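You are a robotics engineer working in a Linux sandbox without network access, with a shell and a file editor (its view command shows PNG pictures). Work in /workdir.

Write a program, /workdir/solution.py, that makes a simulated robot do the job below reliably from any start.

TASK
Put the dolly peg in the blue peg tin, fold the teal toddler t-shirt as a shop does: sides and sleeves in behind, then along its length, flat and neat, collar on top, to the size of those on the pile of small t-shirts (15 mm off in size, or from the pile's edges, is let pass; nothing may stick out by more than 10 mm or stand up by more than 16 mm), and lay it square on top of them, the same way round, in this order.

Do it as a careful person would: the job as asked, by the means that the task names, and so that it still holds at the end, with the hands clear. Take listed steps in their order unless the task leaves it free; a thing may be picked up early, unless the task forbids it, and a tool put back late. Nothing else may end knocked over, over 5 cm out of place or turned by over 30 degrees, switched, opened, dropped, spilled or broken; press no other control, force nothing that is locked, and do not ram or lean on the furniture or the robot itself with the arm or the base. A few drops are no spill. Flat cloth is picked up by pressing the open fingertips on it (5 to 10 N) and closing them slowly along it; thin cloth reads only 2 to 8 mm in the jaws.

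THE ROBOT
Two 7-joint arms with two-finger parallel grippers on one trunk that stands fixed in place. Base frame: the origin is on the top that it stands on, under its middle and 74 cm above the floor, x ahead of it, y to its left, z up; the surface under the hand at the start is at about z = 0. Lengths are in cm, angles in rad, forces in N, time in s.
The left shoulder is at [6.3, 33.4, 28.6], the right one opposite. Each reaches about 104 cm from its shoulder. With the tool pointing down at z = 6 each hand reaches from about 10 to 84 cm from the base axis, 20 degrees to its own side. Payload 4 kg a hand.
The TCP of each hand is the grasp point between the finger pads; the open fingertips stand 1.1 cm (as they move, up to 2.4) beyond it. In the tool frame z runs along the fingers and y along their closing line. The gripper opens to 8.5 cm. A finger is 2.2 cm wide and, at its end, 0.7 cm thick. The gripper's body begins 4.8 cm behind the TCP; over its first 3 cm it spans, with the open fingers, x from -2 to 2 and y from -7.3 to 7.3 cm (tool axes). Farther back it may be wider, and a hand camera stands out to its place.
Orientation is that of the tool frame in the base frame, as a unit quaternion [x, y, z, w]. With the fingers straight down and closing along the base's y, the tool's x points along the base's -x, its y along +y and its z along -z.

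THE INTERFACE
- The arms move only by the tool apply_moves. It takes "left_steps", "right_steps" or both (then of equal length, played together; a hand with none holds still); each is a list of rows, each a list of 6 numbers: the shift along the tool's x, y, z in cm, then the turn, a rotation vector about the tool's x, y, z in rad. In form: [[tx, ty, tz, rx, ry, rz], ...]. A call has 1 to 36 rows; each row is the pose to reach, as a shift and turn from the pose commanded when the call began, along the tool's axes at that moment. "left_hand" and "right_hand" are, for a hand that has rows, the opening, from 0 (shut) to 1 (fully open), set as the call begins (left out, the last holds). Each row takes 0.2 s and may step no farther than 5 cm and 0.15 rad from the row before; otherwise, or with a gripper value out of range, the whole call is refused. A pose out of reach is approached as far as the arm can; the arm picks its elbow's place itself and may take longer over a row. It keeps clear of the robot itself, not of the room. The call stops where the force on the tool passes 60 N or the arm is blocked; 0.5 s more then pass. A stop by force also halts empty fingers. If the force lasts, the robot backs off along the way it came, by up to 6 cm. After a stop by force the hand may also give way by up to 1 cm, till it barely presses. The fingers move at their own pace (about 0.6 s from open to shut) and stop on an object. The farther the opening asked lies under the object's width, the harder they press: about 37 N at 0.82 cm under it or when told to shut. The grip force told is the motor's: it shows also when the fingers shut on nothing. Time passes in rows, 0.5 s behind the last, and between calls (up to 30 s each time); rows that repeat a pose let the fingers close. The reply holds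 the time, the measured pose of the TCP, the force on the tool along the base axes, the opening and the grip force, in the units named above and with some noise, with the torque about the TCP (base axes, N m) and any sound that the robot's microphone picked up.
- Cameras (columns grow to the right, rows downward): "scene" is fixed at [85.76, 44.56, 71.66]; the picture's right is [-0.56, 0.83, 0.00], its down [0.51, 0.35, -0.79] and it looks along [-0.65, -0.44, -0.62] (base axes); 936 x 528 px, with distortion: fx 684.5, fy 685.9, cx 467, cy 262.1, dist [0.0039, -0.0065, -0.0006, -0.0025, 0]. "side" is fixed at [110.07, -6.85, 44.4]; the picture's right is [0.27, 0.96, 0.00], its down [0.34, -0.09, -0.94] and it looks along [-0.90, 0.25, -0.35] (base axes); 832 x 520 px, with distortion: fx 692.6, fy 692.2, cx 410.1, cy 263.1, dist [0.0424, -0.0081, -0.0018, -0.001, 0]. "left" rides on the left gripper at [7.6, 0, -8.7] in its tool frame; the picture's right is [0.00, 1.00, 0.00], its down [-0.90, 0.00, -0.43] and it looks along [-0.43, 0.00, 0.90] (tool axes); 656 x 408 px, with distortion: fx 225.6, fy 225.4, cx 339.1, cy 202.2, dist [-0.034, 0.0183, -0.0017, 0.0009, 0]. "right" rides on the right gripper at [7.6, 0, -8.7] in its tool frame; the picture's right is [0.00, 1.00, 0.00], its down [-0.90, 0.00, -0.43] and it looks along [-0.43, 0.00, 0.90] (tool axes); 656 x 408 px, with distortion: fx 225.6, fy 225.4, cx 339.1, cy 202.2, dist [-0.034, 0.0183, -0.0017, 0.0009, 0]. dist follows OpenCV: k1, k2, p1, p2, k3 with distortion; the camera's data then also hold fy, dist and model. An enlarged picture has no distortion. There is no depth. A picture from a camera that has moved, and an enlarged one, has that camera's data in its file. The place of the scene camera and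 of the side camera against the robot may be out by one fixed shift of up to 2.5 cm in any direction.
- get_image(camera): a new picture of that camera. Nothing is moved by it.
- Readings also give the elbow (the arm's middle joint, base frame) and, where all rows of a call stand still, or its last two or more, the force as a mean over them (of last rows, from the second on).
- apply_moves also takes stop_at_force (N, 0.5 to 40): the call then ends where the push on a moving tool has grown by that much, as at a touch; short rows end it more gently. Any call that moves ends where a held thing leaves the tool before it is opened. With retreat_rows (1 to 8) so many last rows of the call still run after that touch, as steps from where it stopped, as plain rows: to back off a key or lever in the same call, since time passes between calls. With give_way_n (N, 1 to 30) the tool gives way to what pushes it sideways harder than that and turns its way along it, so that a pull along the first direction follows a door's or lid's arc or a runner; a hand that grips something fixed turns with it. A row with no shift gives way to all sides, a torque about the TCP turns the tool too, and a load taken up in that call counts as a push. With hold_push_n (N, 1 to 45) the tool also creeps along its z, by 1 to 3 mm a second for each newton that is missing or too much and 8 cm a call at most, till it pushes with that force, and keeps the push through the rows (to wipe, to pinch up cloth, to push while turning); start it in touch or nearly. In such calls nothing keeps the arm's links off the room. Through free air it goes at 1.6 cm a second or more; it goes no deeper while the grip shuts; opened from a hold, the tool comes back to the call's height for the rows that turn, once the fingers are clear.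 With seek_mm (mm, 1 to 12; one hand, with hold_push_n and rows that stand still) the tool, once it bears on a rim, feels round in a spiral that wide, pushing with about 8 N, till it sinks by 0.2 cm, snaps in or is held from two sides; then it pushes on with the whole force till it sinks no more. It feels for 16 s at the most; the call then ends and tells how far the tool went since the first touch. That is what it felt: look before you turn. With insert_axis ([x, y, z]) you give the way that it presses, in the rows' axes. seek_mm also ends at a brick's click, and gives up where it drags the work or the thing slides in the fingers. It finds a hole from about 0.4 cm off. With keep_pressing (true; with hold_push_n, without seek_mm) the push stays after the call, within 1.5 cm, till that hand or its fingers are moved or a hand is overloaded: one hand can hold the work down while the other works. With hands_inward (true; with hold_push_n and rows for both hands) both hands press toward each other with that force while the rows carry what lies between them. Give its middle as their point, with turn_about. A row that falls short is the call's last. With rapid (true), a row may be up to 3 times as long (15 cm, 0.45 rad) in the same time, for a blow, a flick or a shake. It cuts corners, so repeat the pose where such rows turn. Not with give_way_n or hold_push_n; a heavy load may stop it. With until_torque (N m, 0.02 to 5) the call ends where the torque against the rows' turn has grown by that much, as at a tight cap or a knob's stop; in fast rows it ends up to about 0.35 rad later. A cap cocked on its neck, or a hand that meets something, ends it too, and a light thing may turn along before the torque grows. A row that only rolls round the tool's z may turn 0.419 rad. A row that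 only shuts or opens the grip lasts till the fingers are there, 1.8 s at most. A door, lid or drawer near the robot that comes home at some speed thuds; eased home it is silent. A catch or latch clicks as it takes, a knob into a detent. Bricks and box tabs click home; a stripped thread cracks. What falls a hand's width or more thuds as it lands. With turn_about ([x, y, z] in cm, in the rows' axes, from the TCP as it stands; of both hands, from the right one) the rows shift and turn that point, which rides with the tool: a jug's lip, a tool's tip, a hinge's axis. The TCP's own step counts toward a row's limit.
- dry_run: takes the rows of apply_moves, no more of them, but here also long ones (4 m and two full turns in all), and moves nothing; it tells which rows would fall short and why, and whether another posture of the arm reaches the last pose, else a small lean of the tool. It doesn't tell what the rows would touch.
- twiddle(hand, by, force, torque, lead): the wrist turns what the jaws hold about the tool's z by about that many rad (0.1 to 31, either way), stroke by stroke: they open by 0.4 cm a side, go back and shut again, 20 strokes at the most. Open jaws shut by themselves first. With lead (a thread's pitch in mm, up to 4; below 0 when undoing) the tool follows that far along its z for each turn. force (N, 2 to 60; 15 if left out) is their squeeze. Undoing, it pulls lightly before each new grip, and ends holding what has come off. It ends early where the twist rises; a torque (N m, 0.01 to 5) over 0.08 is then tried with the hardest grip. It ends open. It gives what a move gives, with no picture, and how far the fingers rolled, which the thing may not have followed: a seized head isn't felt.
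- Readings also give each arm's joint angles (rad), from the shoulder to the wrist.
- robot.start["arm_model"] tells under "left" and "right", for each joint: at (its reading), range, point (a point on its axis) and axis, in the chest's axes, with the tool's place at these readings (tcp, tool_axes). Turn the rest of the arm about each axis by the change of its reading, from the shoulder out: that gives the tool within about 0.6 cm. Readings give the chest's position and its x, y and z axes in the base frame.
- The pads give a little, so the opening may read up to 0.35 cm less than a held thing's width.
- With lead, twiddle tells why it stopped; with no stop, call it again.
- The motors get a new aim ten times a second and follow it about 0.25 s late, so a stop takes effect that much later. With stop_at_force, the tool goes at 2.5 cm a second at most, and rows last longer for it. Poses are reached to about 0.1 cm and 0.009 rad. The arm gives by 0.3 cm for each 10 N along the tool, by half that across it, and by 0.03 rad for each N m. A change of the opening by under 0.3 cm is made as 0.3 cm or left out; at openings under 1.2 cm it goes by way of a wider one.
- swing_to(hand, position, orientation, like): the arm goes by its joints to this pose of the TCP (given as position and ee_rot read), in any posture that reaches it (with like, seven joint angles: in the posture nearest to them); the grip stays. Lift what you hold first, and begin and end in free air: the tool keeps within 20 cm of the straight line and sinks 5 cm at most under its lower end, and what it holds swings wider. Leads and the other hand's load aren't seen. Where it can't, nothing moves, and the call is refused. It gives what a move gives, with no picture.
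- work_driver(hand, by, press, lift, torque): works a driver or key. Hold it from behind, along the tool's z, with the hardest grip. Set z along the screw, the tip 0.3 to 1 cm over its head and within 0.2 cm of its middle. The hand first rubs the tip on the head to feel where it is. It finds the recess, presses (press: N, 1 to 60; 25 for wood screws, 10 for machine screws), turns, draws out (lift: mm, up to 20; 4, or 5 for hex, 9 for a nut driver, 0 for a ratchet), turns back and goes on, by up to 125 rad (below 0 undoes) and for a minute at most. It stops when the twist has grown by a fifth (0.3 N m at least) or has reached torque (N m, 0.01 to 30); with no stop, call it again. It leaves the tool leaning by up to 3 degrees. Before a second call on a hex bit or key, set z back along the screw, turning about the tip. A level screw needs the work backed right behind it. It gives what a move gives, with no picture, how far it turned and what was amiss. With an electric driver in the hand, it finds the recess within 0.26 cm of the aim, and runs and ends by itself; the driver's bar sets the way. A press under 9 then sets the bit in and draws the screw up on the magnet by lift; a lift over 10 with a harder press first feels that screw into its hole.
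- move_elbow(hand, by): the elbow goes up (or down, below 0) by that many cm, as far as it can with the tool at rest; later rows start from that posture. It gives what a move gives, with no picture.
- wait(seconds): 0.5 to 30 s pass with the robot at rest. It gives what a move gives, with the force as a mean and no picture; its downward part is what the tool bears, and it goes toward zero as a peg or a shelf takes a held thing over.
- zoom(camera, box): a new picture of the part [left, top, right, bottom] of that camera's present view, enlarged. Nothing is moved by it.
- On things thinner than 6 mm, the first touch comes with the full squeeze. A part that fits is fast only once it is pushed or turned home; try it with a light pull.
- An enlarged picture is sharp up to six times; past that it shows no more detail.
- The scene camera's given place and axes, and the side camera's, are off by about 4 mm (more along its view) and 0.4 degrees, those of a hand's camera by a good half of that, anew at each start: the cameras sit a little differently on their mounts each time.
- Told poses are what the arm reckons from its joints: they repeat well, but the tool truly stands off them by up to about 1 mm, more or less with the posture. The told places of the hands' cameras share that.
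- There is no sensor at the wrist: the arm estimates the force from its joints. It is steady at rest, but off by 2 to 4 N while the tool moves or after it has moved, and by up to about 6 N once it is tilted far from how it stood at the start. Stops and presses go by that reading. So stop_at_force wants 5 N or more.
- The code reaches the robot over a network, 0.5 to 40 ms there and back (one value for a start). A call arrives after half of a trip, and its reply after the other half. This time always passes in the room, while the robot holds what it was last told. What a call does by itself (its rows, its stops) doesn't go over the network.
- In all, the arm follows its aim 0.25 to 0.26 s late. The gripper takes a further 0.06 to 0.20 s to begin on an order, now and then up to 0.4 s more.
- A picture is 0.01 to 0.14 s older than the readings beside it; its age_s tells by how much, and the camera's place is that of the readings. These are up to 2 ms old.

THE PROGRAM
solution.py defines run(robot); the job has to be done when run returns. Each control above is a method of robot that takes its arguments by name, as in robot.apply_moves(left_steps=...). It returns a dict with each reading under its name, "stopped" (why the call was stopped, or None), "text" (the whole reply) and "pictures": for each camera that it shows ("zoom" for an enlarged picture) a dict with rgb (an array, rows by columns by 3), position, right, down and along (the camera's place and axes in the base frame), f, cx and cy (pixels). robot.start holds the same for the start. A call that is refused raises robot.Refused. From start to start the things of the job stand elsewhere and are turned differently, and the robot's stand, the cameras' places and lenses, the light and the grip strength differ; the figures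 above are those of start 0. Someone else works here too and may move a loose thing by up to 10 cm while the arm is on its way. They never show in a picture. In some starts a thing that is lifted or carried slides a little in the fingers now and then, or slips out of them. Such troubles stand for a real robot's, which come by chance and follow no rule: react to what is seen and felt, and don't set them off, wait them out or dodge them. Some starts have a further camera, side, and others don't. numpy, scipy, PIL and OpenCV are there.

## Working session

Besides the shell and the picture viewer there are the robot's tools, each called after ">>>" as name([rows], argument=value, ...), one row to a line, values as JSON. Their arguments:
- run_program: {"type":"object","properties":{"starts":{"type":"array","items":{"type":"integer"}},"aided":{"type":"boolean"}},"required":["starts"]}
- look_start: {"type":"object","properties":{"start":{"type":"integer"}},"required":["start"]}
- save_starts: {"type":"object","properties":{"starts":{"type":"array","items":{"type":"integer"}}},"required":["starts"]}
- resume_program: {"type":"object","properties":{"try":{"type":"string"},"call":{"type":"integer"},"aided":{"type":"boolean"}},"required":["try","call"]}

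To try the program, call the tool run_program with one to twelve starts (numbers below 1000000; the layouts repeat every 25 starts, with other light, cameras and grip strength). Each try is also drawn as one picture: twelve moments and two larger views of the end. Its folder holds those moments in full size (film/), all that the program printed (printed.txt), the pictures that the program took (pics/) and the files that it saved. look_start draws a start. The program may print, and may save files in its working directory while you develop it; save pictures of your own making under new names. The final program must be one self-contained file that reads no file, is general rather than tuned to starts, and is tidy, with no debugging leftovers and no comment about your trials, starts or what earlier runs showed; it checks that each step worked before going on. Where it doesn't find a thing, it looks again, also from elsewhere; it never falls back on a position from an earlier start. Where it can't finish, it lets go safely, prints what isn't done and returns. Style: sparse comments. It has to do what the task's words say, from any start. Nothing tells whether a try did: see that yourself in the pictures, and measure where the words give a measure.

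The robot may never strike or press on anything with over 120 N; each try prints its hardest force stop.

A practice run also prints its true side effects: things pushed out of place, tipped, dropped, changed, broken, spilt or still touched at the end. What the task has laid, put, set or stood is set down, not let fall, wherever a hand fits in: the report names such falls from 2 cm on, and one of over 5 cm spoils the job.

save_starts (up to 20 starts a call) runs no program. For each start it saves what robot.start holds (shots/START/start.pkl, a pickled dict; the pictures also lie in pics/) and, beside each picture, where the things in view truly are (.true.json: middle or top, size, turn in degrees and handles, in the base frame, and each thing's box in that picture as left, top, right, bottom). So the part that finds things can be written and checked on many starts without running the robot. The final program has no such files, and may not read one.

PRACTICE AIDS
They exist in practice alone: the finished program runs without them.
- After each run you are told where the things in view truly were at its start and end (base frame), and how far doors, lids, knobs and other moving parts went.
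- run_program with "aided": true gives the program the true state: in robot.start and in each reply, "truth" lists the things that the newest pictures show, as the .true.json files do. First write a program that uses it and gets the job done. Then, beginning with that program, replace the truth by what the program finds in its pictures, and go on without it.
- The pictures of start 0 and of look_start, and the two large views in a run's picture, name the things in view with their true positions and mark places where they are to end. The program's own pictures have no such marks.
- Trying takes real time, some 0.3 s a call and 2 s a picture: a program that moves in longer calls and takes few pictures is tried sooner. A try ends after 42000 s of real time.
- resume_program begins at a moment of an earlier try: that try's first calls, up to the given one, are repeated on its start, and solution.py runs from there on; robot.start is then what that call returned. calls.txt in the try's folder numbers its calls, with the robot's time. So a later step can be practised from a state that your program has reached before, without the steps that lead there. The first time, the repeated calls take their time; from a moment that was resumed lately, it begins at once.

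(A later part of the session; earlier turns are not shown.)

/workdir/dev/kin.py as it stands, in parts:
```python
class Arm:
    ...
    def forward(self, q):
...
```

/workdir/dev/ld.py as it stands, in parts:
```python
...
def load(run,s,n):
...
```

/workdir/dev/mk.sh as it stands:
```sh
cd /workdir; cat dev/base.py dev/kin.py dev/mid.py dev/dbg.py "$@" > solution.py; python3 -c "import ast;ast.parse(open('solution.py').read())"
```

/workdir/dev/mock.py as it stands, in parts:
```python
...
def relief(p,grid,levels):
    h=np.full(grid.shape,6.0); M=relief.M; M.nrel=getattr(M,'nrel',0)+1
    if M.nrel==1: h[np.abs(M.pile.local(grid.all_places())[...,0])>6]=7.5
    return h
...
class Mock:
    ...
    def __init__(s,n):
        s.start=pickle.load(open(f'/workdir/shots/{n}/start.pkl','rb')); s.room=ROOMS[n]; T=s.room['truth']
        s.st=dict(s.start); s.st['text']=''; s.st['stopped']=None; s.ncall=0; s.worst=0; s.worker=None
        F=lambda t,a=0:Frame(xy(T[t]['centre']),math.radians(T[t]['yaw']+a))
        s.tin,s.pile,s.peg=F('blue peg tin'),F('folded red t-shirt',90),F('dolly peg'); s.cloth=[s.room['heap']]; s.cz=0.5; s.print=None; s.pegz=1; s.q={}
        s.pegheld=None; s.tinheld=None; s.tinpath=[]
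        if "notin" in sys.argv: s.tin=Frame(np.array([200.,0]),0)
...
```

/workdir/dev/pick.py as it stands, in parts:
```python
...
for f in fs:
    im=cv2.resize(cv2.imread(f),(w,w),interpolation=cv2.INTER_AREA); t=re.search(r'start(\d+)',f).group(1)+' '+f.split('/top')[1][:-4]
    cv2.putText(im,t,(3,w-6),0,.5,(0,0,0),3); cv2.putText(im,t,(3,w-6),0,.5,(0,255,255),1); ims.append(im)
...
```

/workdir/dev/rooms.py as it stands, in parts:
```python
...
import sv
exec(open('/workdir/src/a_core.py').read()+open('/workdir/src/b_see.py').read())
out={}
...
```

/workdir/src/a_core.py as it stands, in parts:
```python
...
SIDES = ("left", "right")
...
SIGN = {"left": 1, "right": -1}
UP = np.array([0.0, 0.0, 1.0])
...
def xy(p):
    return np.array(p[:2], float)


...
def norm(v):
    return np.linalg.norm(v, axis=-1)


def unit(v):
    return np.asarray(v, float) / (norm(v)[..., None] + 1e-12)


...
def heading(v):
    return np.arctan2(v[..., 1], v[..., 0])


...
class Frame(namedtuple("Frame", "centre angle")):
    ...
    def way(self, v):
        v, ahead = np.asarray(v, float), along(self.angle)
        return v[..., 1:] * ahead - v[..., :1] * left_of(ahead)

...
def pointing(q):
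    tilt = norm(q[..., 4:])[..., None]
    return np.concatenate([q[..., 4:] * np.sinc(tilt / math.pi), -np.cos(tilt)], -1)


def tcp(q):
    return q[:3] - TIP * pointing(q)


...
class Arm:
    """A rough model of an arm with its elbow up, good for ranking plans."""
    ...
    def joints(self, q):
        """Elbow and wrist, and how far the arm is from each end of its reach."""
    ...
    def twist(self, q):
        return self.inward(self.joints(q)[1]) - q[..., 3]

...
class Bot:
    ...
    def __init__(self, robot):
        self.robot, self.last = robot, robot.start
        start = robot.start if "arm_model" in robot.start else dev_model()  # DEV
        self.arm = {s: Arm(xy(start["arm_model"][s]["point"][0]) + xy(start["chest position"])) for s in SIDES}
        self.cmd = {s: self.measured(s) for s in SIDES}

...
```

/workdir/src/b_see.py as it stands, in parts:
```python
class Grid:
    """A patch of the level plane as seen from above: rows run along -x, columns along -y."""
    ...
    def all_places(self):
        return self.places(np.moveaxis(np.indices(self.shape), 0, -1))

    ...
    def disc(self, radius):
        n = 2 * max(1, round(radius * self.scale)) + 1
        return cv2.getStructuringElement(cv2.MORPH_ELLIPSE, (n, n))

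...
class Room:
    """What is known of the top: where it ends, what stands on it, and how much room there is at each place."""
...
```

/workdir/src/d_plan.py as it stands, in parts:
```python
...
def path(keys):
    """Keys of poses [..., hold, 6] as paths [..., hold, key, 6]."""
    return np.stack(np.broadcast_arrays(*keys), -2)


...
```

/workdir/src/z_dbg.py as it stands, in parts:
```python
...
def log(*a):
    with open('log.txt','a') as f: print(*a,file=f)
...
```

```bash
cd /workdir; cat > dev/swv.py <<'E'
import re,glob,pickle,math,numpy as np,cv2
from scipy.spatial.transform import Rotation as Rot
K={}; exec(open('dev/base.py').read(),K); exec(open('dev/kin.py').read(),K)
exec(open('src/a_core.py').read())
rows=[]
for f in glob.glob('runs/03[5-9]*/log.txt')+glob.glob('runs/04*/log.txt'):
    n=int(re.search(r'start(\d+)',f).group(1))%25
    st=pickle.load(open(f'shots/{n}/start.pkl','rb')); ch=np.array(st['chest position'])
    A={s:K['Arm'](st['arm_model'][s],ch) for s in SIDES}; R={s:Arm(xy(st['arm_model'][s]['point'][0])+xy(ch)) for s in SIDES}
    L=open(f).read().split('\n')
    for i,l in enumerate(L):
        m=re.search(r' pinch \w+ (\{.*?\})',l)
        if not m: continue
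        P=eval(m.group(1)); J=next((eval(x.split('joints')[1]) for x in L[i+1:i+5] if 'joints [[' in x),None)
        if J is None: continue
        for s,q in P.items():
            q=np.array(q); j=J[SIDES.index(s)]; t,r,pts,ax=A[s].forward(j)
            if norm(t-tcp(q))>3: continue
            e,w,_=R[s].joints(q); sh=R[s].shoulder; a=unit(w-sh); up=unit(UP-a*a[2]); lat=np.cross(up,a)
            d=pts[3]-sh; sw=math.atan2(d@lat,d@up); way=pointing(q)
            rows.append((SIGN[s],sw,way@lat,way@up,way@a,R[s].twist(q),norm(w-sh),heading(w[:2]-R[s].base),j[2],j[5],len(P)))
X=np.array(rows); print(len(X)); pickle.dump(X,open('/tmp/swv.pkl','wb'))
for sg in (1,-1):
    x=X[X[:,0]==sg]; B=np.c_[np.ones(len(x)),x[:,2],x[:,5],x[:,7]]; c=np.linalg.lstsq(B,x[:,1],rcond=None)[0]
    print(sg,len(x),'sd',x[:,1].std().round(2),'coef const,lat,twist,az',c.round(2),'res',(x[:,1]-B@c).std().round(2),np.percentile(x[:,1],[1,5,25,50,75,95,99]).round(2))
    for lo,hi in ((-1,-.4),(-.4,-.2),(-.2,-.05),(-.05,.05),(.05,.2),(.2,.4),(.4,1)):
        m=(x[:,2]>lo)&(x[:,2]<=hi); print('   lat',lo,hi,m.sum(),np.percentile(x[m,1],[5,50,95]).round(2) if m.any() else '')
E
python3 dev/swv.py; python3 -c "
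import pickle;s=pickle.load(open('/workdir/shots/0/start.pkl','rb'));print(s['arm_model']['left']['range'])"
```

```text
1957
1 950 sd 0.28 coef const,lat,twist,az [ 0.05 -0.44  0.1  -0.17] res 0.23 [-0.48 -0.24  0.01  0.14  0.31  0.7   1.01]
   lat -1 -0.4 1 [1.04 1.04 1.04]
   lat -0.4 -0.2 10 [0.13 0.28 0.77]
   lat -0.2 -0.05 111 [-0.39  0.15  0.56]
   lat -0.05 0.05 769 [-0.22  0.14  0.7 ]
   lat 0.05 0.2 55 [-0.14  0.07  0.46]
   lat 0.2 0.4 4 [-0.29 -0.16  0.38]
   lat 0.4 1 0 
-1 1007 sd 0.33 coef const,lat,twist,az [-0.06 -0.43  0.13 -0.13] res 0.27 [-0.94 -0.72 -0.29 -0.13  0.05  0.44  0.73]
   lat -1 -0.4 0 
   lat -0.4 -0.2 5 [-0.15 -0.08  0.26]
   lat -0.2 -0.05 38 [-0.83 -0.1   0.47]
   lat -0.05 0.05 871 [-0.72 -0.13  0.46]
   lat 0.05 0.2 67 [-0.66 -0.16  0.38]
   lat 0.2 0.4 23 [-0.65 -0.31  0.11]
   lat 0.4 1 3 [-0.58  0.07  0.13]
[[-3.05433, 3.05433], [-2.19911, 2.19911], [-3.05433, 3.05433], [0.03491, 2.53073], [-3.05433, 3.05433], [-2.04204, 2.04204], [-3.05433, 3.05433]]
```

```bash
cd /workdir; cat dev/fin.py; python3 dev/fin.py 042 2>&1 | cut -c1-260; cat dev/last.py; cat dev/pick.py
```

```text
import sys,glob,pickle,re,numpy as np,math
for run in sys.argv[1].split(','):
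  for d in sorted(glob.glob(f'/workdir/runs/{run}_start*')):
    L=open(d+'/log.txt').read()
    for f in sorted(glob.glob(d+'/top*_stacked.jpg')+glob.glob(d+'/top*_pressed.jpg'),key=lambda f:int(re.search(r'top(\d+)',f).group(1))):
        n=re.search(r'top(\d+)',f).group(1); v=pickle.load(open(f'{d}/view{n}.pkl','rb')); T={t['name']:t for t in v['truth'] or []}
        blk=L[L.index(f'SEE {n} '):][:1200]; m=re.search(r'block (\[.*?\]) ([-\d.]+) size (\[.*?\]) ragged ([\d.]+)',blk); c=np.array(eval(re.search(r'vs pile (\[\[.*\]\])',blk).group(1)))
        s=f"{d[-3:]} {n:>2} {v['stage'][:5]} me {m.group(3)} r{m.group(4)} off {c.mean(0).round(1).tolist()} max {np.abs(c).max()}"
        t,r,k=T.get('teal toddler t-shirt'),T.get('folded red t-shirt'),T.get('folded cream t-shirt')
        if '-v' in sys.argv: print(t); sys.exit()
        if t and r:
            a=math.radians(r['yaw']); loc=lambda p:(np.array([[math.cos(a),math.sin(a)],[-math.sin(a),math.cos(a)]])@(np.array(p[:2])-r['centre'][:2])).round(1).tolist()
            s+=f" | blk {loc(eval(m.group(1)))} da {(float(m.group(2))-r['yaw']-90+180)%360-180:.0f} tee {loc(t['centre'])} {sorted(map(loc,t['corners']),key=lambda p:math.atan2(p[1],p[0]))} top {t['top_z']}"
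            if k: s+=f" cream {loc(k['centre'])} {k['yaw']-r['yaw']:.0f}"
        print(s.replace(', ',','))
600 19 stack me [17.1,18.8] r0.6 off [0.1,0.1] max 1.4 | blk [0.1,0.2] da -5 tee [-0.1,-1.1] [[-8.2,-8.1],[7.7,-8.5],[8.9,6.5],[-7.8,7.9]] top 8.0
600 20 stack me [17.2,18.9] r0.4 off [0.0,0.2] max 1.1 | blk [-0.0,0.2] da -2 tee [-0.2,-1.0] [[-8.1,-8.2],[7.4,-8.8],[8.5,6.9],[-8.3,7.6]] top 7.6
600 21 stack me [17.1,18.9] r0.4 off [-0.0,0.2] max 1.1 | blk [-0.0,0.2] da -2 tee [-0.2,-1.1] [[-8.2,-8.3],[7.9,-8.3],[8.5,7.1],[-8.4,7.6]] top 7.6
600 22 press me [17.4,19.2] r0.3 off [-0.1,-0.2] max 0.8 | blk [-0.1,-0.2] da -1 tee [-0.2,-1.2] [[-8.3,-9.5],[7.5,-9.5],[8.4,7.0],[-8.5,7.5]] top 6.9
600 23 press me [17.3,19.3] r0.4 off [-0.1,-0.2] max 0.8 | blk [-0.1,-0.2] da -2 tee [-0.2,-1.2] [[-8.3,-9.5],[7.5,-9.5],[8.4,7.0],[-8.5,7.5]] top 6.9
601 19 stack me [18.0,19.1] r0.8 off [-0.2,-0.6] max 1.1
601 20 stack me [18.1,19.4] r0.7 off [-0.2,-0.6] max 1.0
601 21 stack me [18.2,19.3] r0.7 off [-0.2,-0.4] max 0.9
601 22 press me [18.5,19.4] r0.6 off [-0.1,-0.6] max 1.0
601 23 press me [18.4,19.4] r0.6 off [0.0,-0.6] max 1.0
603 10 stack me [18.0,19.3] r1.3 off [0.8,0.8] max 2.2
603 11 stack me [18.4,19.5] r1.0 off [0.2,0.6] max 1.4
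603 12 stack me [18.6,19.5] r1.1 off [0.1,0.5] max 1.1
603 13 stack me [18.6,19.4] r1.1 off [0.0,0.5] max 1.1
603 14 stack me [18.6,19.3] r1.0 off [0.1,0.4] max 1.0
603 15 press me [18.6,20.0] r1.1 off [0.0,-0.2] max 0.6
603 25 stack me [17.8,19.9] r0.9 off [-0.3,0.4] max 0.7
603 26 stack me [18.0,19.9] r0.9 off [-0.1,0.4] max 0.6
603 27 press me [18.2,20.5] r0.9 off [-0.2,0.2] max 0.5
603 28 press me [18.1,20.6] r1.0 off [-0.2,0.2] max 0.7
604 18 stack me [16.6,19.6] r0.9 off [-0.6,-0.2] max 2.2
604 19 stack me [16.9,20.1] r0.4 off [-0.2,0.1] max 1.1
604 20 stack me [16.9,20.1] r0.3 off [-0.2,0.1] max 1.0
604 21 press me [17.1,20.5] r0.2 off [-0.2,-0.1] max 0.8
604 22 press me [17.1,20.4] r0.2 off [-0.2,-0.1] max 0.8
605 10 stack me [17.1,18.4] r0.7 off [-0.2,-1.7] max 2.5
605 11 stack me [17.1,19.1] r0.5 off [-0.2,-1.0] max 1.6
605 12 stack me [17.2,19.1] r0.5 off [-0.2,-0.8] max 1.5
605 13 stack me [17.2,19.2] r0.4 off [-0.2,-0.5] max 1.3
605 14 stack me [17.2,19.3] r0.4 off [-0.2,-0.4] max 1.1
605 15 press me [17.5,19.4] r0.2 off [-0.1,-0.6] max 1.4
607 10 stack me [17.2,18.7] r0.9 off [0.2,-0.7] max 1.4
607 11 stack me [17.2,19.0] r0.9 off [0.0,-0.2] max 0.7
607 12 press me [17.4,19.0] r0.9 off [0.1,-0.5] max 0.8
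607 13 press me [17.3,19.0] r0.9 off [0.2,-0.4] max 0.8
609 27 stack me [17.6,19.1] r0.8 off [0.6,-0.9] max 1.6
609 28 stack me [17.6,19.3] r0.7 off [0.4,-0.3] max 1.0
609 29 stack me [17.6,19.4] r0.7 off [0.4,-0.2] max 0.9
609 30 stack me [17.6,19.4] r0.7 off [0.3,-0.2] max 0.9
609 31 stack me [17.6,19.5] r0.7 off [0.2,-0.2] max 0.9
609 32 press me [18.1,20.0] r0.5 off [0.2,-0.4] max 0.8
610 12 stack me [17.8,19.8] r0.4 off [-0.6,-0.7] max 1.1
610 13 stack me [17.8,20.4] r0.7 off [-0.4,-0.3] max 0.7
610 14 stack me [17.7,20.5] r0.8 off [-0.3,-0.2] max 0.7
610 15 press me [18.1,20.9] r0.6 off [-0.3,-0.6] max 1.1
610 16 stack me [18.0,20.8] r0.7 off [-0.2,-0.6] max 1.0
610 17 stack me [18.0,20.9] r0.7 off [-0.2,-0.4] max 0.9
610 18 press me [18.1,20.9] r0.7 off [-0.3,-0.6] max 1.1
610 19 press me [18.2,20.9] r0.7 off [-0.3,-0.6] max 1.1
611 13 stack me [18.6,18.7] r0.7 off [-0.4,-2.8] max 4.1
611 14 stack me [18.6,19.3] r0.8 off [-0.4,-1.4] max 2.1
611 15 stack me [18.6,19.6] r0.8 off [-0.4,-0.8] max 1.3
611 16 stack me [18.6,19.7] r0.9 off [-0.4,-0.5] max 0.8
611 17 stack me [18.7,20.2] r0.8 off [-0.2,-0.3] max 0.7
611 18 press me [18.7,20.9] r0.8 off [-0.2,-0.6] max 1.0
611 19 press me [18.7,20.9] r0.9 off [-0.2,-0.6] max 1.0
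616 13 stack me [17.5,19.1] r0.6 off [-0.2,-0.7] max 1.3
616 14 stack me [17.7,19.5] r0.6 off [-0.0,-0.3] max 0.7
616 15 stack me [17.9,19.6] r0.5 off [-0.1,-0.2] max 0.5
616 16 press me [17.9,19.8] r0.6 off [-0.1,-0.3] max 0.4
616 17 press me [17.9,19.7] r0.5 off [-0.1,-0.4] max 0.5
617 15 stack me [18.2,19.8] r0.6 off [0.4,-0.4] max 0.9
617 16 stack me [18.5,20.1] r0.4 off [0.2,-0.2] max 1.0 | blk [0.5,-0.4] da 2 tee [0.5,-1.6] [[-8.4,-8.8],[10.0,-9.2],[8.5,8.0],[-9.3,7.4]] top 7.4
617 17 stack me [18.6,20.0] r0.4 off [0.2,-0.2] max 0.9
617 18 stack me [18.5,20.0] r0.4 off [0.2,0.0] max 0.9
617 19 stack me [18.6,20.1] r0.3 off [0.1,0.0] max 0.8
617 20 press me [18.7,20.1] r0.3 off [0.2,-0.2] max 0.8
617 21 press me [18.7,20.2] r0.3 off [0.2,-0.2] max 0.8
619  9 stack me [17.6,19.2] r0.8 off [-0.2,-0.9] max 1.7
619 10 stack me [17.8,19.2] r0.7 off [-0.2,-0.7] max 1.6
619 11 stack me [17.8,19.2] r0.8 off [-0.2,-0.7] max 1.6
619 12 stack me [17.8,19.1] r0.8 off [-0.2,-0.7] max 1.5
619 13 stack me [17.7,19.2] r0.8 off [-0.2,-0.6] max 1.4
619 14 press me [17.6,20.1] r0.9 off [-0.2,-1.0] max 1.6
619 25 stack me [17.7,18.9] r0.7 off [-0.5,-0.4] max 1.1
619 26 stack me [18.0,18.9] r0.8 off [-0.4,-0.3] max 0.9
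619 27 press me [17.9,19.1] r0.8 off [-0.3,-0.5] max 0.9
import sys,glob,re,os
run=sys.argv[1]; out=[]
for d in sorted(glob.glob(f'/workdir/runs/{run}_start*')):
    fs=sorted(glob.glob(d+'/top*.jpg'),key=lambda f:int(re.search(r'top(\d+)',f).group(1)))
    out.append(d.split('start')[1]+':'+re.search(r'top(\d+)',fs[-1]).group(1))
os.system(f"python3 /workdir/dev/pick.py {run} {sys.argv[2]} 4 "+','.join(out))
import sys,glob,cv2,numpy as np,re
# pick.py RUN width cols  start:n,start:n,... | stage
run=sys.argv[1]; w=int(sys.argv[2]); k=int(sys.argv[3]); fs=[]
for a in sys.argv[4].split(','):
    if ':' in a:
        s,n=a.split(':'); fs+=glob.glob(f'/workdir/runs/{run}_start{s}/top{n}_*.jpg')
    else: fs+=sorted(glob.glob(f'/workdir/runs/{run}_start*/top*_{a}.jpg'),key=lambda f:[int(x) for x in re.findall(r'\d+',f)])
ims=[]
for f in fs:
    im=cv2.resize(cv2.imread(f),(w,w),interpolation=cv2.INTER_AREA); t=re.search(r'start(\d+)',f).group(1)+' '+f.split('/top')[1][:-4]
    cv2.putText(im,t,(3,w-6),0,.5,(0,0,0),3); cv2.putText(im,t,(3,w-6),0,.5,(0,255,255),1); ims.append(im)
while len(ims)%k: ims.append(ims[0]*0)
cv2.imwrite('/workdir/v/s.jpg',np.vstack([np.hstack(ims[i:i+k]) for i in range(0,len(ims),k)]),[1,90])
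```

```bash
cd /workdir; python3 dev/pick.py 042 420 3 603:28,607:13,611:19,601:23,616:17,619:27; for s in 603 607 611 601 616 619; do python3 - <<E
import re,numpy as np,math
L=open('/workdir/runs/042_start$s/log.txt').read()
m=re.findall(r'pile (\[.*?\]) ([-\d.]+) (\[.*?\]) true (\[.*?\]) ([-\d.]+)',L)[-1]
t=re.findall(r'tee (\[\[.*?\]\]) neck (\[.*?\]) top ([\d.]+)',L)[-1]
c=np.array(eval(m[3])[:2]); a=math.radians(float(m[4])); R=np.array([[math.cos(a),math.sin(a)],[-math.sin(a),math.cos(a)]])
print($s,[np.r_[R@(np.array(p[:2])-c),p[2]].round(1).tolist() for p in eval(t[0])+[eval(t[1])]],t[2])
E
done
```

```text
603 [[-8.3, 8.6, 3.0], [7.0, 6.0, 4.4], [-4.0, 3.2, 5.5], [4.6, 1.7, 5.2], [-0.7, 9.6, 4.2]] 6.8
607 [[-7.6, 8.6, 3.5], [6.1, 8.1, 4.6], [-1.5, 1.6, 6.6], [3.3, 0.3, 5.5], [0.3, 8.1, 4.4]] 7.4
611 [[-9.4, 5.8, 1.5], [7.6, 4.2, 4.3], [-1.6, -1.9, 5.2], [1.6, -1.6, 5.1], [1.2, 8.3, 4.2]] 7.2
601 [[-7.0, 6.8, 5.2], [6.5, 9.3, 5.1], [-4.4, 1.2, 4.7], [2.7, -0.0, 5.6], [2.5, 7.6, 4.7]] 6.9
616 [[-6.4, 8.1, 4.3], [3.3, 6.7, 4.8], [-3.9, -0.1, 4.9], [4.0, 0.0, 5.4], [0.9, 9.0, 4.2]] 7.0
619 [[-7.2, 9.3, 4.1], [6.4, 7.5, 5.1], [-1.5, -1.1, 4.9], [5.8, -2.6, 5.0], [-1.4, 7.5, 5.0]] 7.0
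```

View /workdir/v/s.jpg

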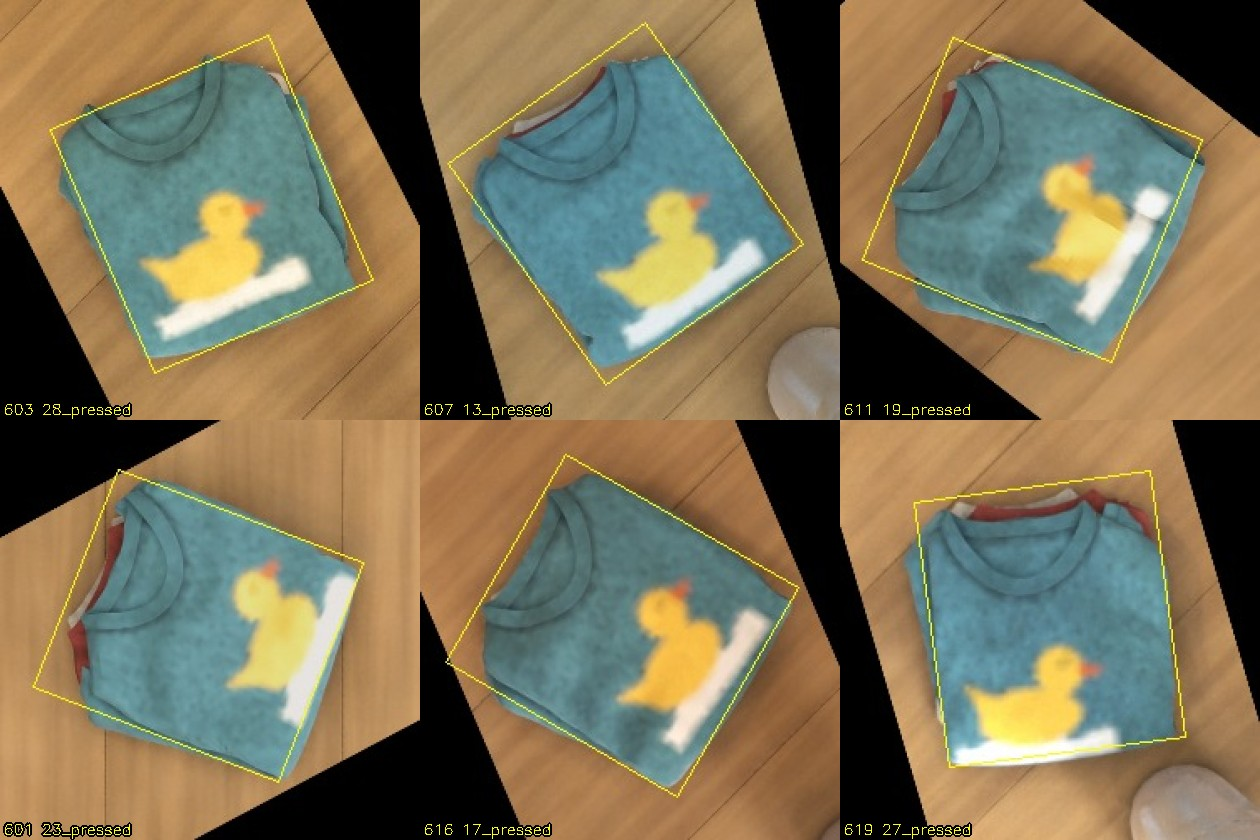

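```bash
cd /workdir; for d in runs/042_start*; do echo -n "${d: -3}: "; grep -E "thickness|   pat |SEE .* (stacked|pressed)|MOVE stacked" -A1 $d/log.txt | grep -E "thickness|   pat |MOVE stacked| top " | sed -E 's/.*thickness ([0-9.]+) median ([0-9.]+)/[\1 m\2]/; s/.*pat (True|False) ([0-9]+) ([0-9.]+)/p\2→\3/; s/.*top ([0-9.]+).*/\1/; s/MOVE stacked/|S/' | tr '\n' ' '; echo; done; cat dev/rel.py | head -40
```

```text
600: |S 8.0 7.6 7.6 [3.3 m2.5] p8→7.2 [2.9 m2.3] p8→7.1 [2.9 m2.2] p8→6.9 [2.9 m2.2] 6.9 6.9 
601: |S 7.9 7.7 7.8 [3.4 m2.0] p8→7.0 [2.7 m2.0] p8→6.9 [2.4 m1.8] 6.9 6.9 
603: |S 7.9 7.5 7.5 7.5 7.5 [3.2 m2.2] p8→7.2 [2.7 m1.9] p8→6.9 [2.7 m1.9] p8→6.9 [2.6 m1.8] 6.9 |S 7.8 7.7 [3.4 m2.1] p8→6.9 [2.7 m1.9] p8→6.9 [2.8 m1.9] p8→6.8 [2.6 m1.9] 6.8 6.8 
604: |S 7.8 8.0 8.0 [3.5 m2.2] p8→7.4 [3.1 m2.2] p8→7.2 [2.8 m2.0] p8→7.1 [2.9 m2.1] 7.1 7.1 
605: |S 7.8 7.9 7.9 7.9 7.9 [3.1 m1.7] p8→7.0 [2.3 m1.7] 7.0 
607: |S 7.9 8.0 [2.7 m1.4] p6→7.4 [2.1 m1.3] 7.4 7.4 
609: |S 8.1 8.1 8.0 8.0 8.0 [3.6 m2.4] p8→7.0 [3.0 m2.2] p8→6.8 [2.8 m2.2] p8→6.7 [2.7 m2.0] 6.7 
610: |S 8.3 8.5 8.5 [4.2 m2.3] p8→7.1 [3.0 m2.1] p8→7.0 [3.0 m2.0] p8→6.7 [2.7 m1.8] 6.7 7.0 7.0 [3.0 m1.9] p8→6.7 [2.9 m2.0] p8→6.7 [3.0 m2.1] p8→6.7 [2.7 m1.9] 6.7 6.7 
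611: |S 8.2 8.7 8.9 8.9 8.9 [4.6 m2.1] p8→7.6 [2.8 m1.7] p8→7.2 [2.7 m1.8] p8→7.2 [2.5 m1.6] 7.2 7.2 
616: |S 8.3 8.4 8.3 [3.6 m1.8] p8→7.0 [2.2 m1.6] 7.0 7.0 
617: |S 7.4 7.4 7.4 7.4 7.4 [3.0 m1.8] p8→6.9 [2.3 m1.6] 6.9 6.9 
619: |S 8.3 8.3 8.2 8.2 8.2 [3.7 m1.7] p8→7.6 [3.0 m1.5] p8→7.7 [3.2 m1.6] p8→7.4 [2.7 m1.4] 7.4 |S 7.9 7.9 [3.3 m2.0] p8→7.0 [2.4 m1.6] 7.0 
import sys,glob,pickle,cv2,numpy as np,re
rows=[]
for d in sorted(glob.glob(f'/workdir/runs/{sys.argv[1]}_start*')):
    fs=sorted(glob.glob(d+'/relief*.pkl'),key=lambda f:__import__('os').path.getmtime(f))
    if not fs or len(sys.argv)>2 and d.split('start')[1] not in sys.argv[2].split(','): continue
    r=[]
    for f in fs[:7]:
        c,h,o=pickle.load(open(f,'rb'))[:3]; im=cv2.applyColorMap(np.clip((np.nan_to_num(h)-4.1)/4.5*255,0,255).astype(np.uint8),cv2.COLORMAP_TURBO); im[np.isnan(h)]=0
        im=cv2.resize(im,(280,280)); cv2.putText(im,d.split('start')[1]+f' {o.max():.1f}',(3,14),0,.5,(255,255,255),1); r.append(im)
    rows.append(np.hstack((r+[r[0]*0]*7)[:7]))
cv2.imwrite('/workdir/v/s.jpg',np.vstack(rows),[1,88])
```

```bash
cd /workdir; python3 dev/rel.py 042 607,611,616,619,605; ls runs/042_start607/film
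```

```text
00_0s.png
01_24s.png
02_49s.png
03_75s.png
04_96s.png
05_139s.png
06_170s.png
07_226s.png
08_304s.png
09_366s.png
10_454s.png
11_503s.png
```

View /workdir/v/s.jpg

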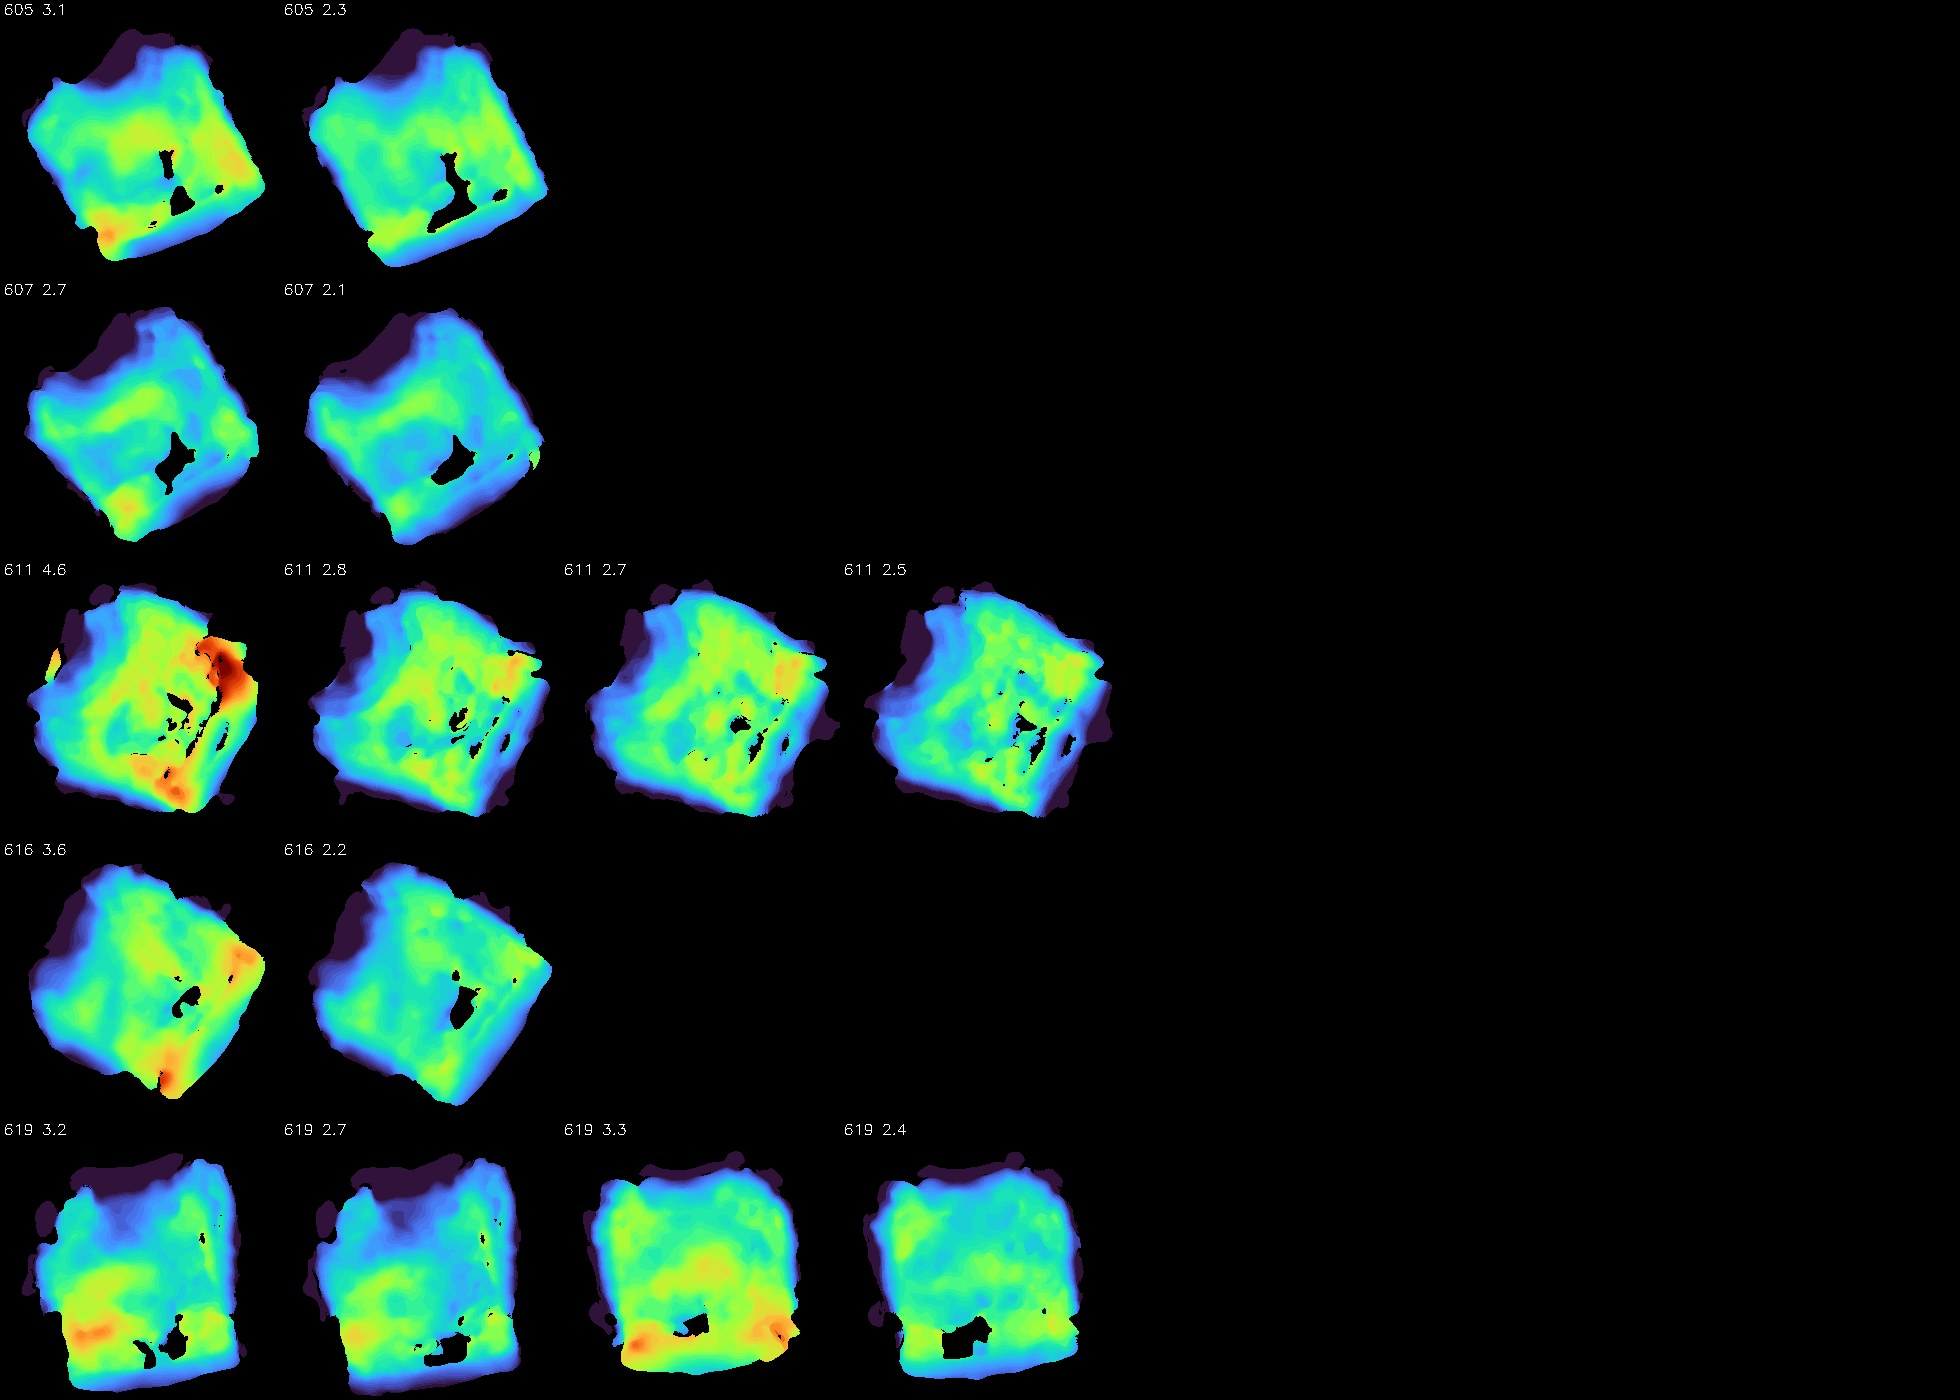

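```bash
cd /workdir; ls runs/042_start607/pics | tail -32 | tr '\n' ' '; cat runs/042_start607/pics/$(ls runs/042_start607/pics | grep zoom.json | tail -1); cat dev/ld.py | head -30
```

```text
246_left.json 246_left.png 247_zoom.json 247_zoom.png 250_left.json 250_left.png 251_zoom.json 251_zoom.png 254_left.json 254_left.png 255_zoom.json 255_zoom.png 259_left.json 259_left.png 260_zoom.json 260_zoom.png 263_left.json 263_left.png 264_zoom.json 264_zoom.png 267_right.json 267_right.png 281_right.json 281_right.png 284_left.json 284_left.png 285_zoom.json 285_zoom.png 289_left.json 289_left.png 290_zoom.json 290_zoom.png {"position": [20.25, -17.36, 57.94], "right": [-0.9628, -0.27, 0.0026], "down": [-0.2591, 0.9263, 0.2736], "along": [-0.0763, 0.2628, -0.9619], "f": 786.3, "cx": 328.6, "cy": 443.6, "age_s": 0.079}import sys,os,pickle,time,glob,re; sys.path.insert(0,'/workdir'); sys.path.insert(0,'/workdir/dev')
exec(''.join(open(f).read() for f in sorted(glob.glob('/workdir/src/[a-y]_*.py'))))
np.set_printoptions(precision=2,suppress=True,linewidth=170)
KINDS=[f'arm{i}' for i in range(5,18)]+[f'body{i}' for i in range(7,18)]+[f'own{i}' for i in range(10,18)]+[f'room{i}' for i in range(10,18)]+['reach','twist']
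def kind(j): return 'cross' if j==0 else 'LR'[(j-1)//42]+':'+KINDS[(j-1)%42]
def load(run,s,n):
    d=pickle.load(open(f'/workdir/runs/{run}_start{s}/view{n}.pkl','rb'))
    g=Grid((0,0),1,d['scale']); g.corner=d['corner']; g.shape=d['shape']
    v=View.__new__(View); v.grid=g; v.rgb=d['rgb'][...,::-1].astype(np.float32); v.seen=v.rgb.sum(-1)>0
    t=d.get('colour') or min(d['colours'].values(),key=lambda c:c[2]); soft=cv2.GaussianBlur(v.rgb,(0,0),1.0); u,w=tints(soft)
    v.u,v.v,v.light=u-t[0],w-t[1],soft[...,1]/t[2]; v.clipped=soft[...,0]>247
    m=np.unpackbits(d['mask'])[:g.shape[0]*g.shape[1]].reshape(g.shape)>0
    c=Cloth(v,m); c.d=d; c.tee=([x for x in d['truth'] or [] if x['name'].startswith('teal')]+[None])[0]; return c
```

```bash
cd /workdir; cat > dev/bias.py <<'E'
exec(open('/workdir/dev/ld.py').read())
import json
for d in sorted(glob.glob('/workdir/runs/042_start*')):
    L=open(d+'/log.txt').read()
    ns=sorted(int(os.path.basename(f).split('_')[0]) for f in glob.glob(d+'/pics/*_zoom.json'))
    tr=[ns[i:i+3] for i in range(len(ns)-2) if ns[i+2]-ns[i]<=10 and ns[i+2]-ns[i+1]>=4]
    P=None
    for t in tr[::-1]:
        P=[json.load(open(f'{d}/pics/{n:03d}_zoom.json')) for n in t]
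        if abs(norm(np.array(P[0]['position'])-P[1]['position'])-8)<.3 and abs(norm(np.array(P[0]['position'])-P[2]['position'])-8)<.3: break
    for p,n in zip(P,t):
        for k in ('position','right','down','along'): p[k]=np.array(p[k])
        p['rgb']=cv2.imread(f'{d}/pics/{n:03d}_zoom.png')[...,::-1]
    c=np.array(eval(re.findall(r'pile (\[.*?\]) ([-\d.]+) (\[.*?\]) true',L)[-1][0])); g=Grid(c,14,10)
    t0=time.time(); h=relief(P,g,Room.LOW+np.arange(-1.5,7,.1)); gr=relief(P,g,np.arange(-2,2,.1)); over=ndimage.grey_opening(np.where(norm(g.all_places()-c)<11,np.nan_to_num(h),0),footprint=g.disc(.4))
    top=float(re.findall(r'pat True \d+ ([\d.]+)',L)[-1])
    print(d[-3:],'ground n',np.isfinite(gr).sum()//100,np.nanpercentile(gr,[10,50,90]) if np.isfinite(gr).any() else None,'max',over.max().round(1),'true',top,'err',round(over.max()-top,1),'cal err',round(over.max()-np.nanmedian(gr)-top,1),round(time.time()-t0))
E
python3 dev/bias.py 2>&1 | grep -v Warn
```

```text
600 ground n 280 [-0.3 -0.1  0.2] max 7.0 true 6.9 err 0.1 cal err 0.2 3
601 ground n 241 [-0.3 -0.1  0.2] max 6.5 true 6.9 err -0.4 cal err -0.3 2
603 ground n 216 [-0.2  0.   0.3] max 6.8 true 6.8 err 0.0 cal err 0.0 3
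604 ground n 222 [-0.3  0.   0.8] max 7.0 true 7.1 err -0.1 cal err -0.1 3
605 ground n 284 [-0.5 -0.3  0.1] max 6.4 true 7.0 err -0.6 cal err -0.3 3
607 ground n 262 [-1.1 -0.8 -0.4] max 6.2 true 7.4 err -1.2 cal err -0.4 2
609 ground n 249 [-0.1  0.2  0.6] max 6.8 true 6.7 err 0.1 cal err -0.1 3
610 ground n 243 [-0.2  0.1  0.4] max 6.8 true 6.7 err 0.1 cal err 0.0 3
611 ground n 210 [-0.9 -0.5  0.4] max 6.6 true 7.2 err -0.6 cal err -0.1 2
616 ground n 269 [-0.7 -0.4  0. ] max 6.4 true 7.0 err -0.6 cal err -0.2 2
617 ground n 225 [-0.5 -0.1  0.3] max 6.5 true 6.9 err -0.4 cal err -0.3 2
619 ground n 230 [-0.5 -0.2  0.3] max 6.6 true 7.0 err -0.4 cal err -0.2 2
```

```bash
cd /workdir; for d in runs/042_start*; do echo -n "${d: -3}: "; grep -E "^   -> |^pile" $d/log.txt | sed -E "s/.*-> ([a-z]+) .*'red': \(\[([^]]*)\], ([-0-9.]+)\).*/\1(\2,\3)/; s/.*-> ([a-z]+) .*/\1/; s/^pile .* true \[([^]]*)\] ([-0-9.]+).*/PILE(\1,\2)/" | tr -d ' ' | awk '{split($0,a,"("); if (a[2]==p||a[2]=="") printf "%s ",a[1]; else {printf "%s ",$0; p=a[2]}}'; echo; done
```

```text
600: PILE(27.5,-19.0,3.0,-65.0) kite kite(27.5,-19.0,-65.0) hung side side side strip open open open cuffs open open side strip packet PILE(27.5,-19.0,3.0,-65.0) stacked(27.5,-19.0,-65.0) 
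601: PILE(48.3,-9.9,3.0,-21.0) kite(48.3,-9.9,-21.0) hung side kite cuffs open open open kite hung cuffs open open side strip packet PILE(48.3,-9.9,3.0,-21.0) stacked(48.3,-9.9,-21.0) 
603: PILE(30.3,-14.7,3.0,-68.0) kite(30.3,-14.7,-68.0) hung cuffs open side strip packet PILE(30.3,-14.7,3.0,-68.0) stacked(30.3,-14.7,-68.0) kite(30.1,-14.5,-66.0) hung cuffs kite hung open side strip packet PILE(30.1,-14.5,3.0,-66.0) stacked(30.1,-14.5,-66.0) 
604: PILE(42.5,-12.1,3.0,12.0) kite(42.5,-12.1,12.0) hung cuffs open open cuffs open kite hung cuffs open open side strip packet PILE(42.5,-12.1,3.0,12.0) stacked(42.5,-12.1,12.0) 
605: PILE(16.7,-12.8,3.0,-59.0) kite(16.7,-12.8,-59.0) hung cuffs open side strip packet PILE(16.7,-12.8,3.0,-59.0) stacked(16.7,-12.8,-59.0) pressed 
607: PILE(20.6,-16.9,3.0,-54.0) kite(20.6,-16.9,-54.0) hung cuffs open side strip packet PILE(20.6,-16.9,3.0,-54.0) stacked(20.6,-16.9,-54.0) 
609: PILE(18.7,-15.8,3.0,-79.0) kite(18.7,-15.8,-79.0) hung cuffs open side strip packet kite kite hung cuffs open side side side kite kite hung cuffs open side side side strip packet PILE(18.7,-15.8,3.0,-79.0) stacked(18.7,-15.8,-79.0) 
610: PILE(21.5,-18.0,3.0,-29.0) kite kite(21.5,-18.0,-29.0) hung cuffs open open side strip packet PILE(21.5,-18.0,3.0,-29.0) stacked(21.5,-18.0,-29.0) 
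611: PILE(22.6,-43.9,3.0,-22.0) kite(22.6,-43.9,-22.0) hung kite hung cuffs open open side strip packet PILE(22.6,-43.9,3.0,-22.0) stacked(22.6,-43.9,-22.0) 
616: PILE(25.8,-12.7,3.0,-30.0) kite(25.8,-12.7,-30.0) hung cuffs open kite hung open side strip packet PILE(25.8,-12.7,3.0,-30.0) stacked(25.8,-12.7,-30.0) 
617: PILE(19.4,-14.5,3.0,-59.0) kite(19.4,-14.5,-59.0) kite hung kite hung open open open open side strip packet PILE(19.4,-14.5,3.0,-59.0) stacked(19.4,-14.6,-59.0) 
619: PILE(22.4,-19.3,3.0,-80.0) kite(22.4,-19.3,-80.0) hung cuffs open side strip packet PILE(22.4,-20.8,3.0,-82.0) stacked(22.4,-20.8,-82.0) kite(22.6,-20.8,-80.0) kite hung kite hung cuffs open side strip packet PILE(22.7,-21.8,3.0,-82.0) stacked(22.7,-21.8,-82.0) 
```

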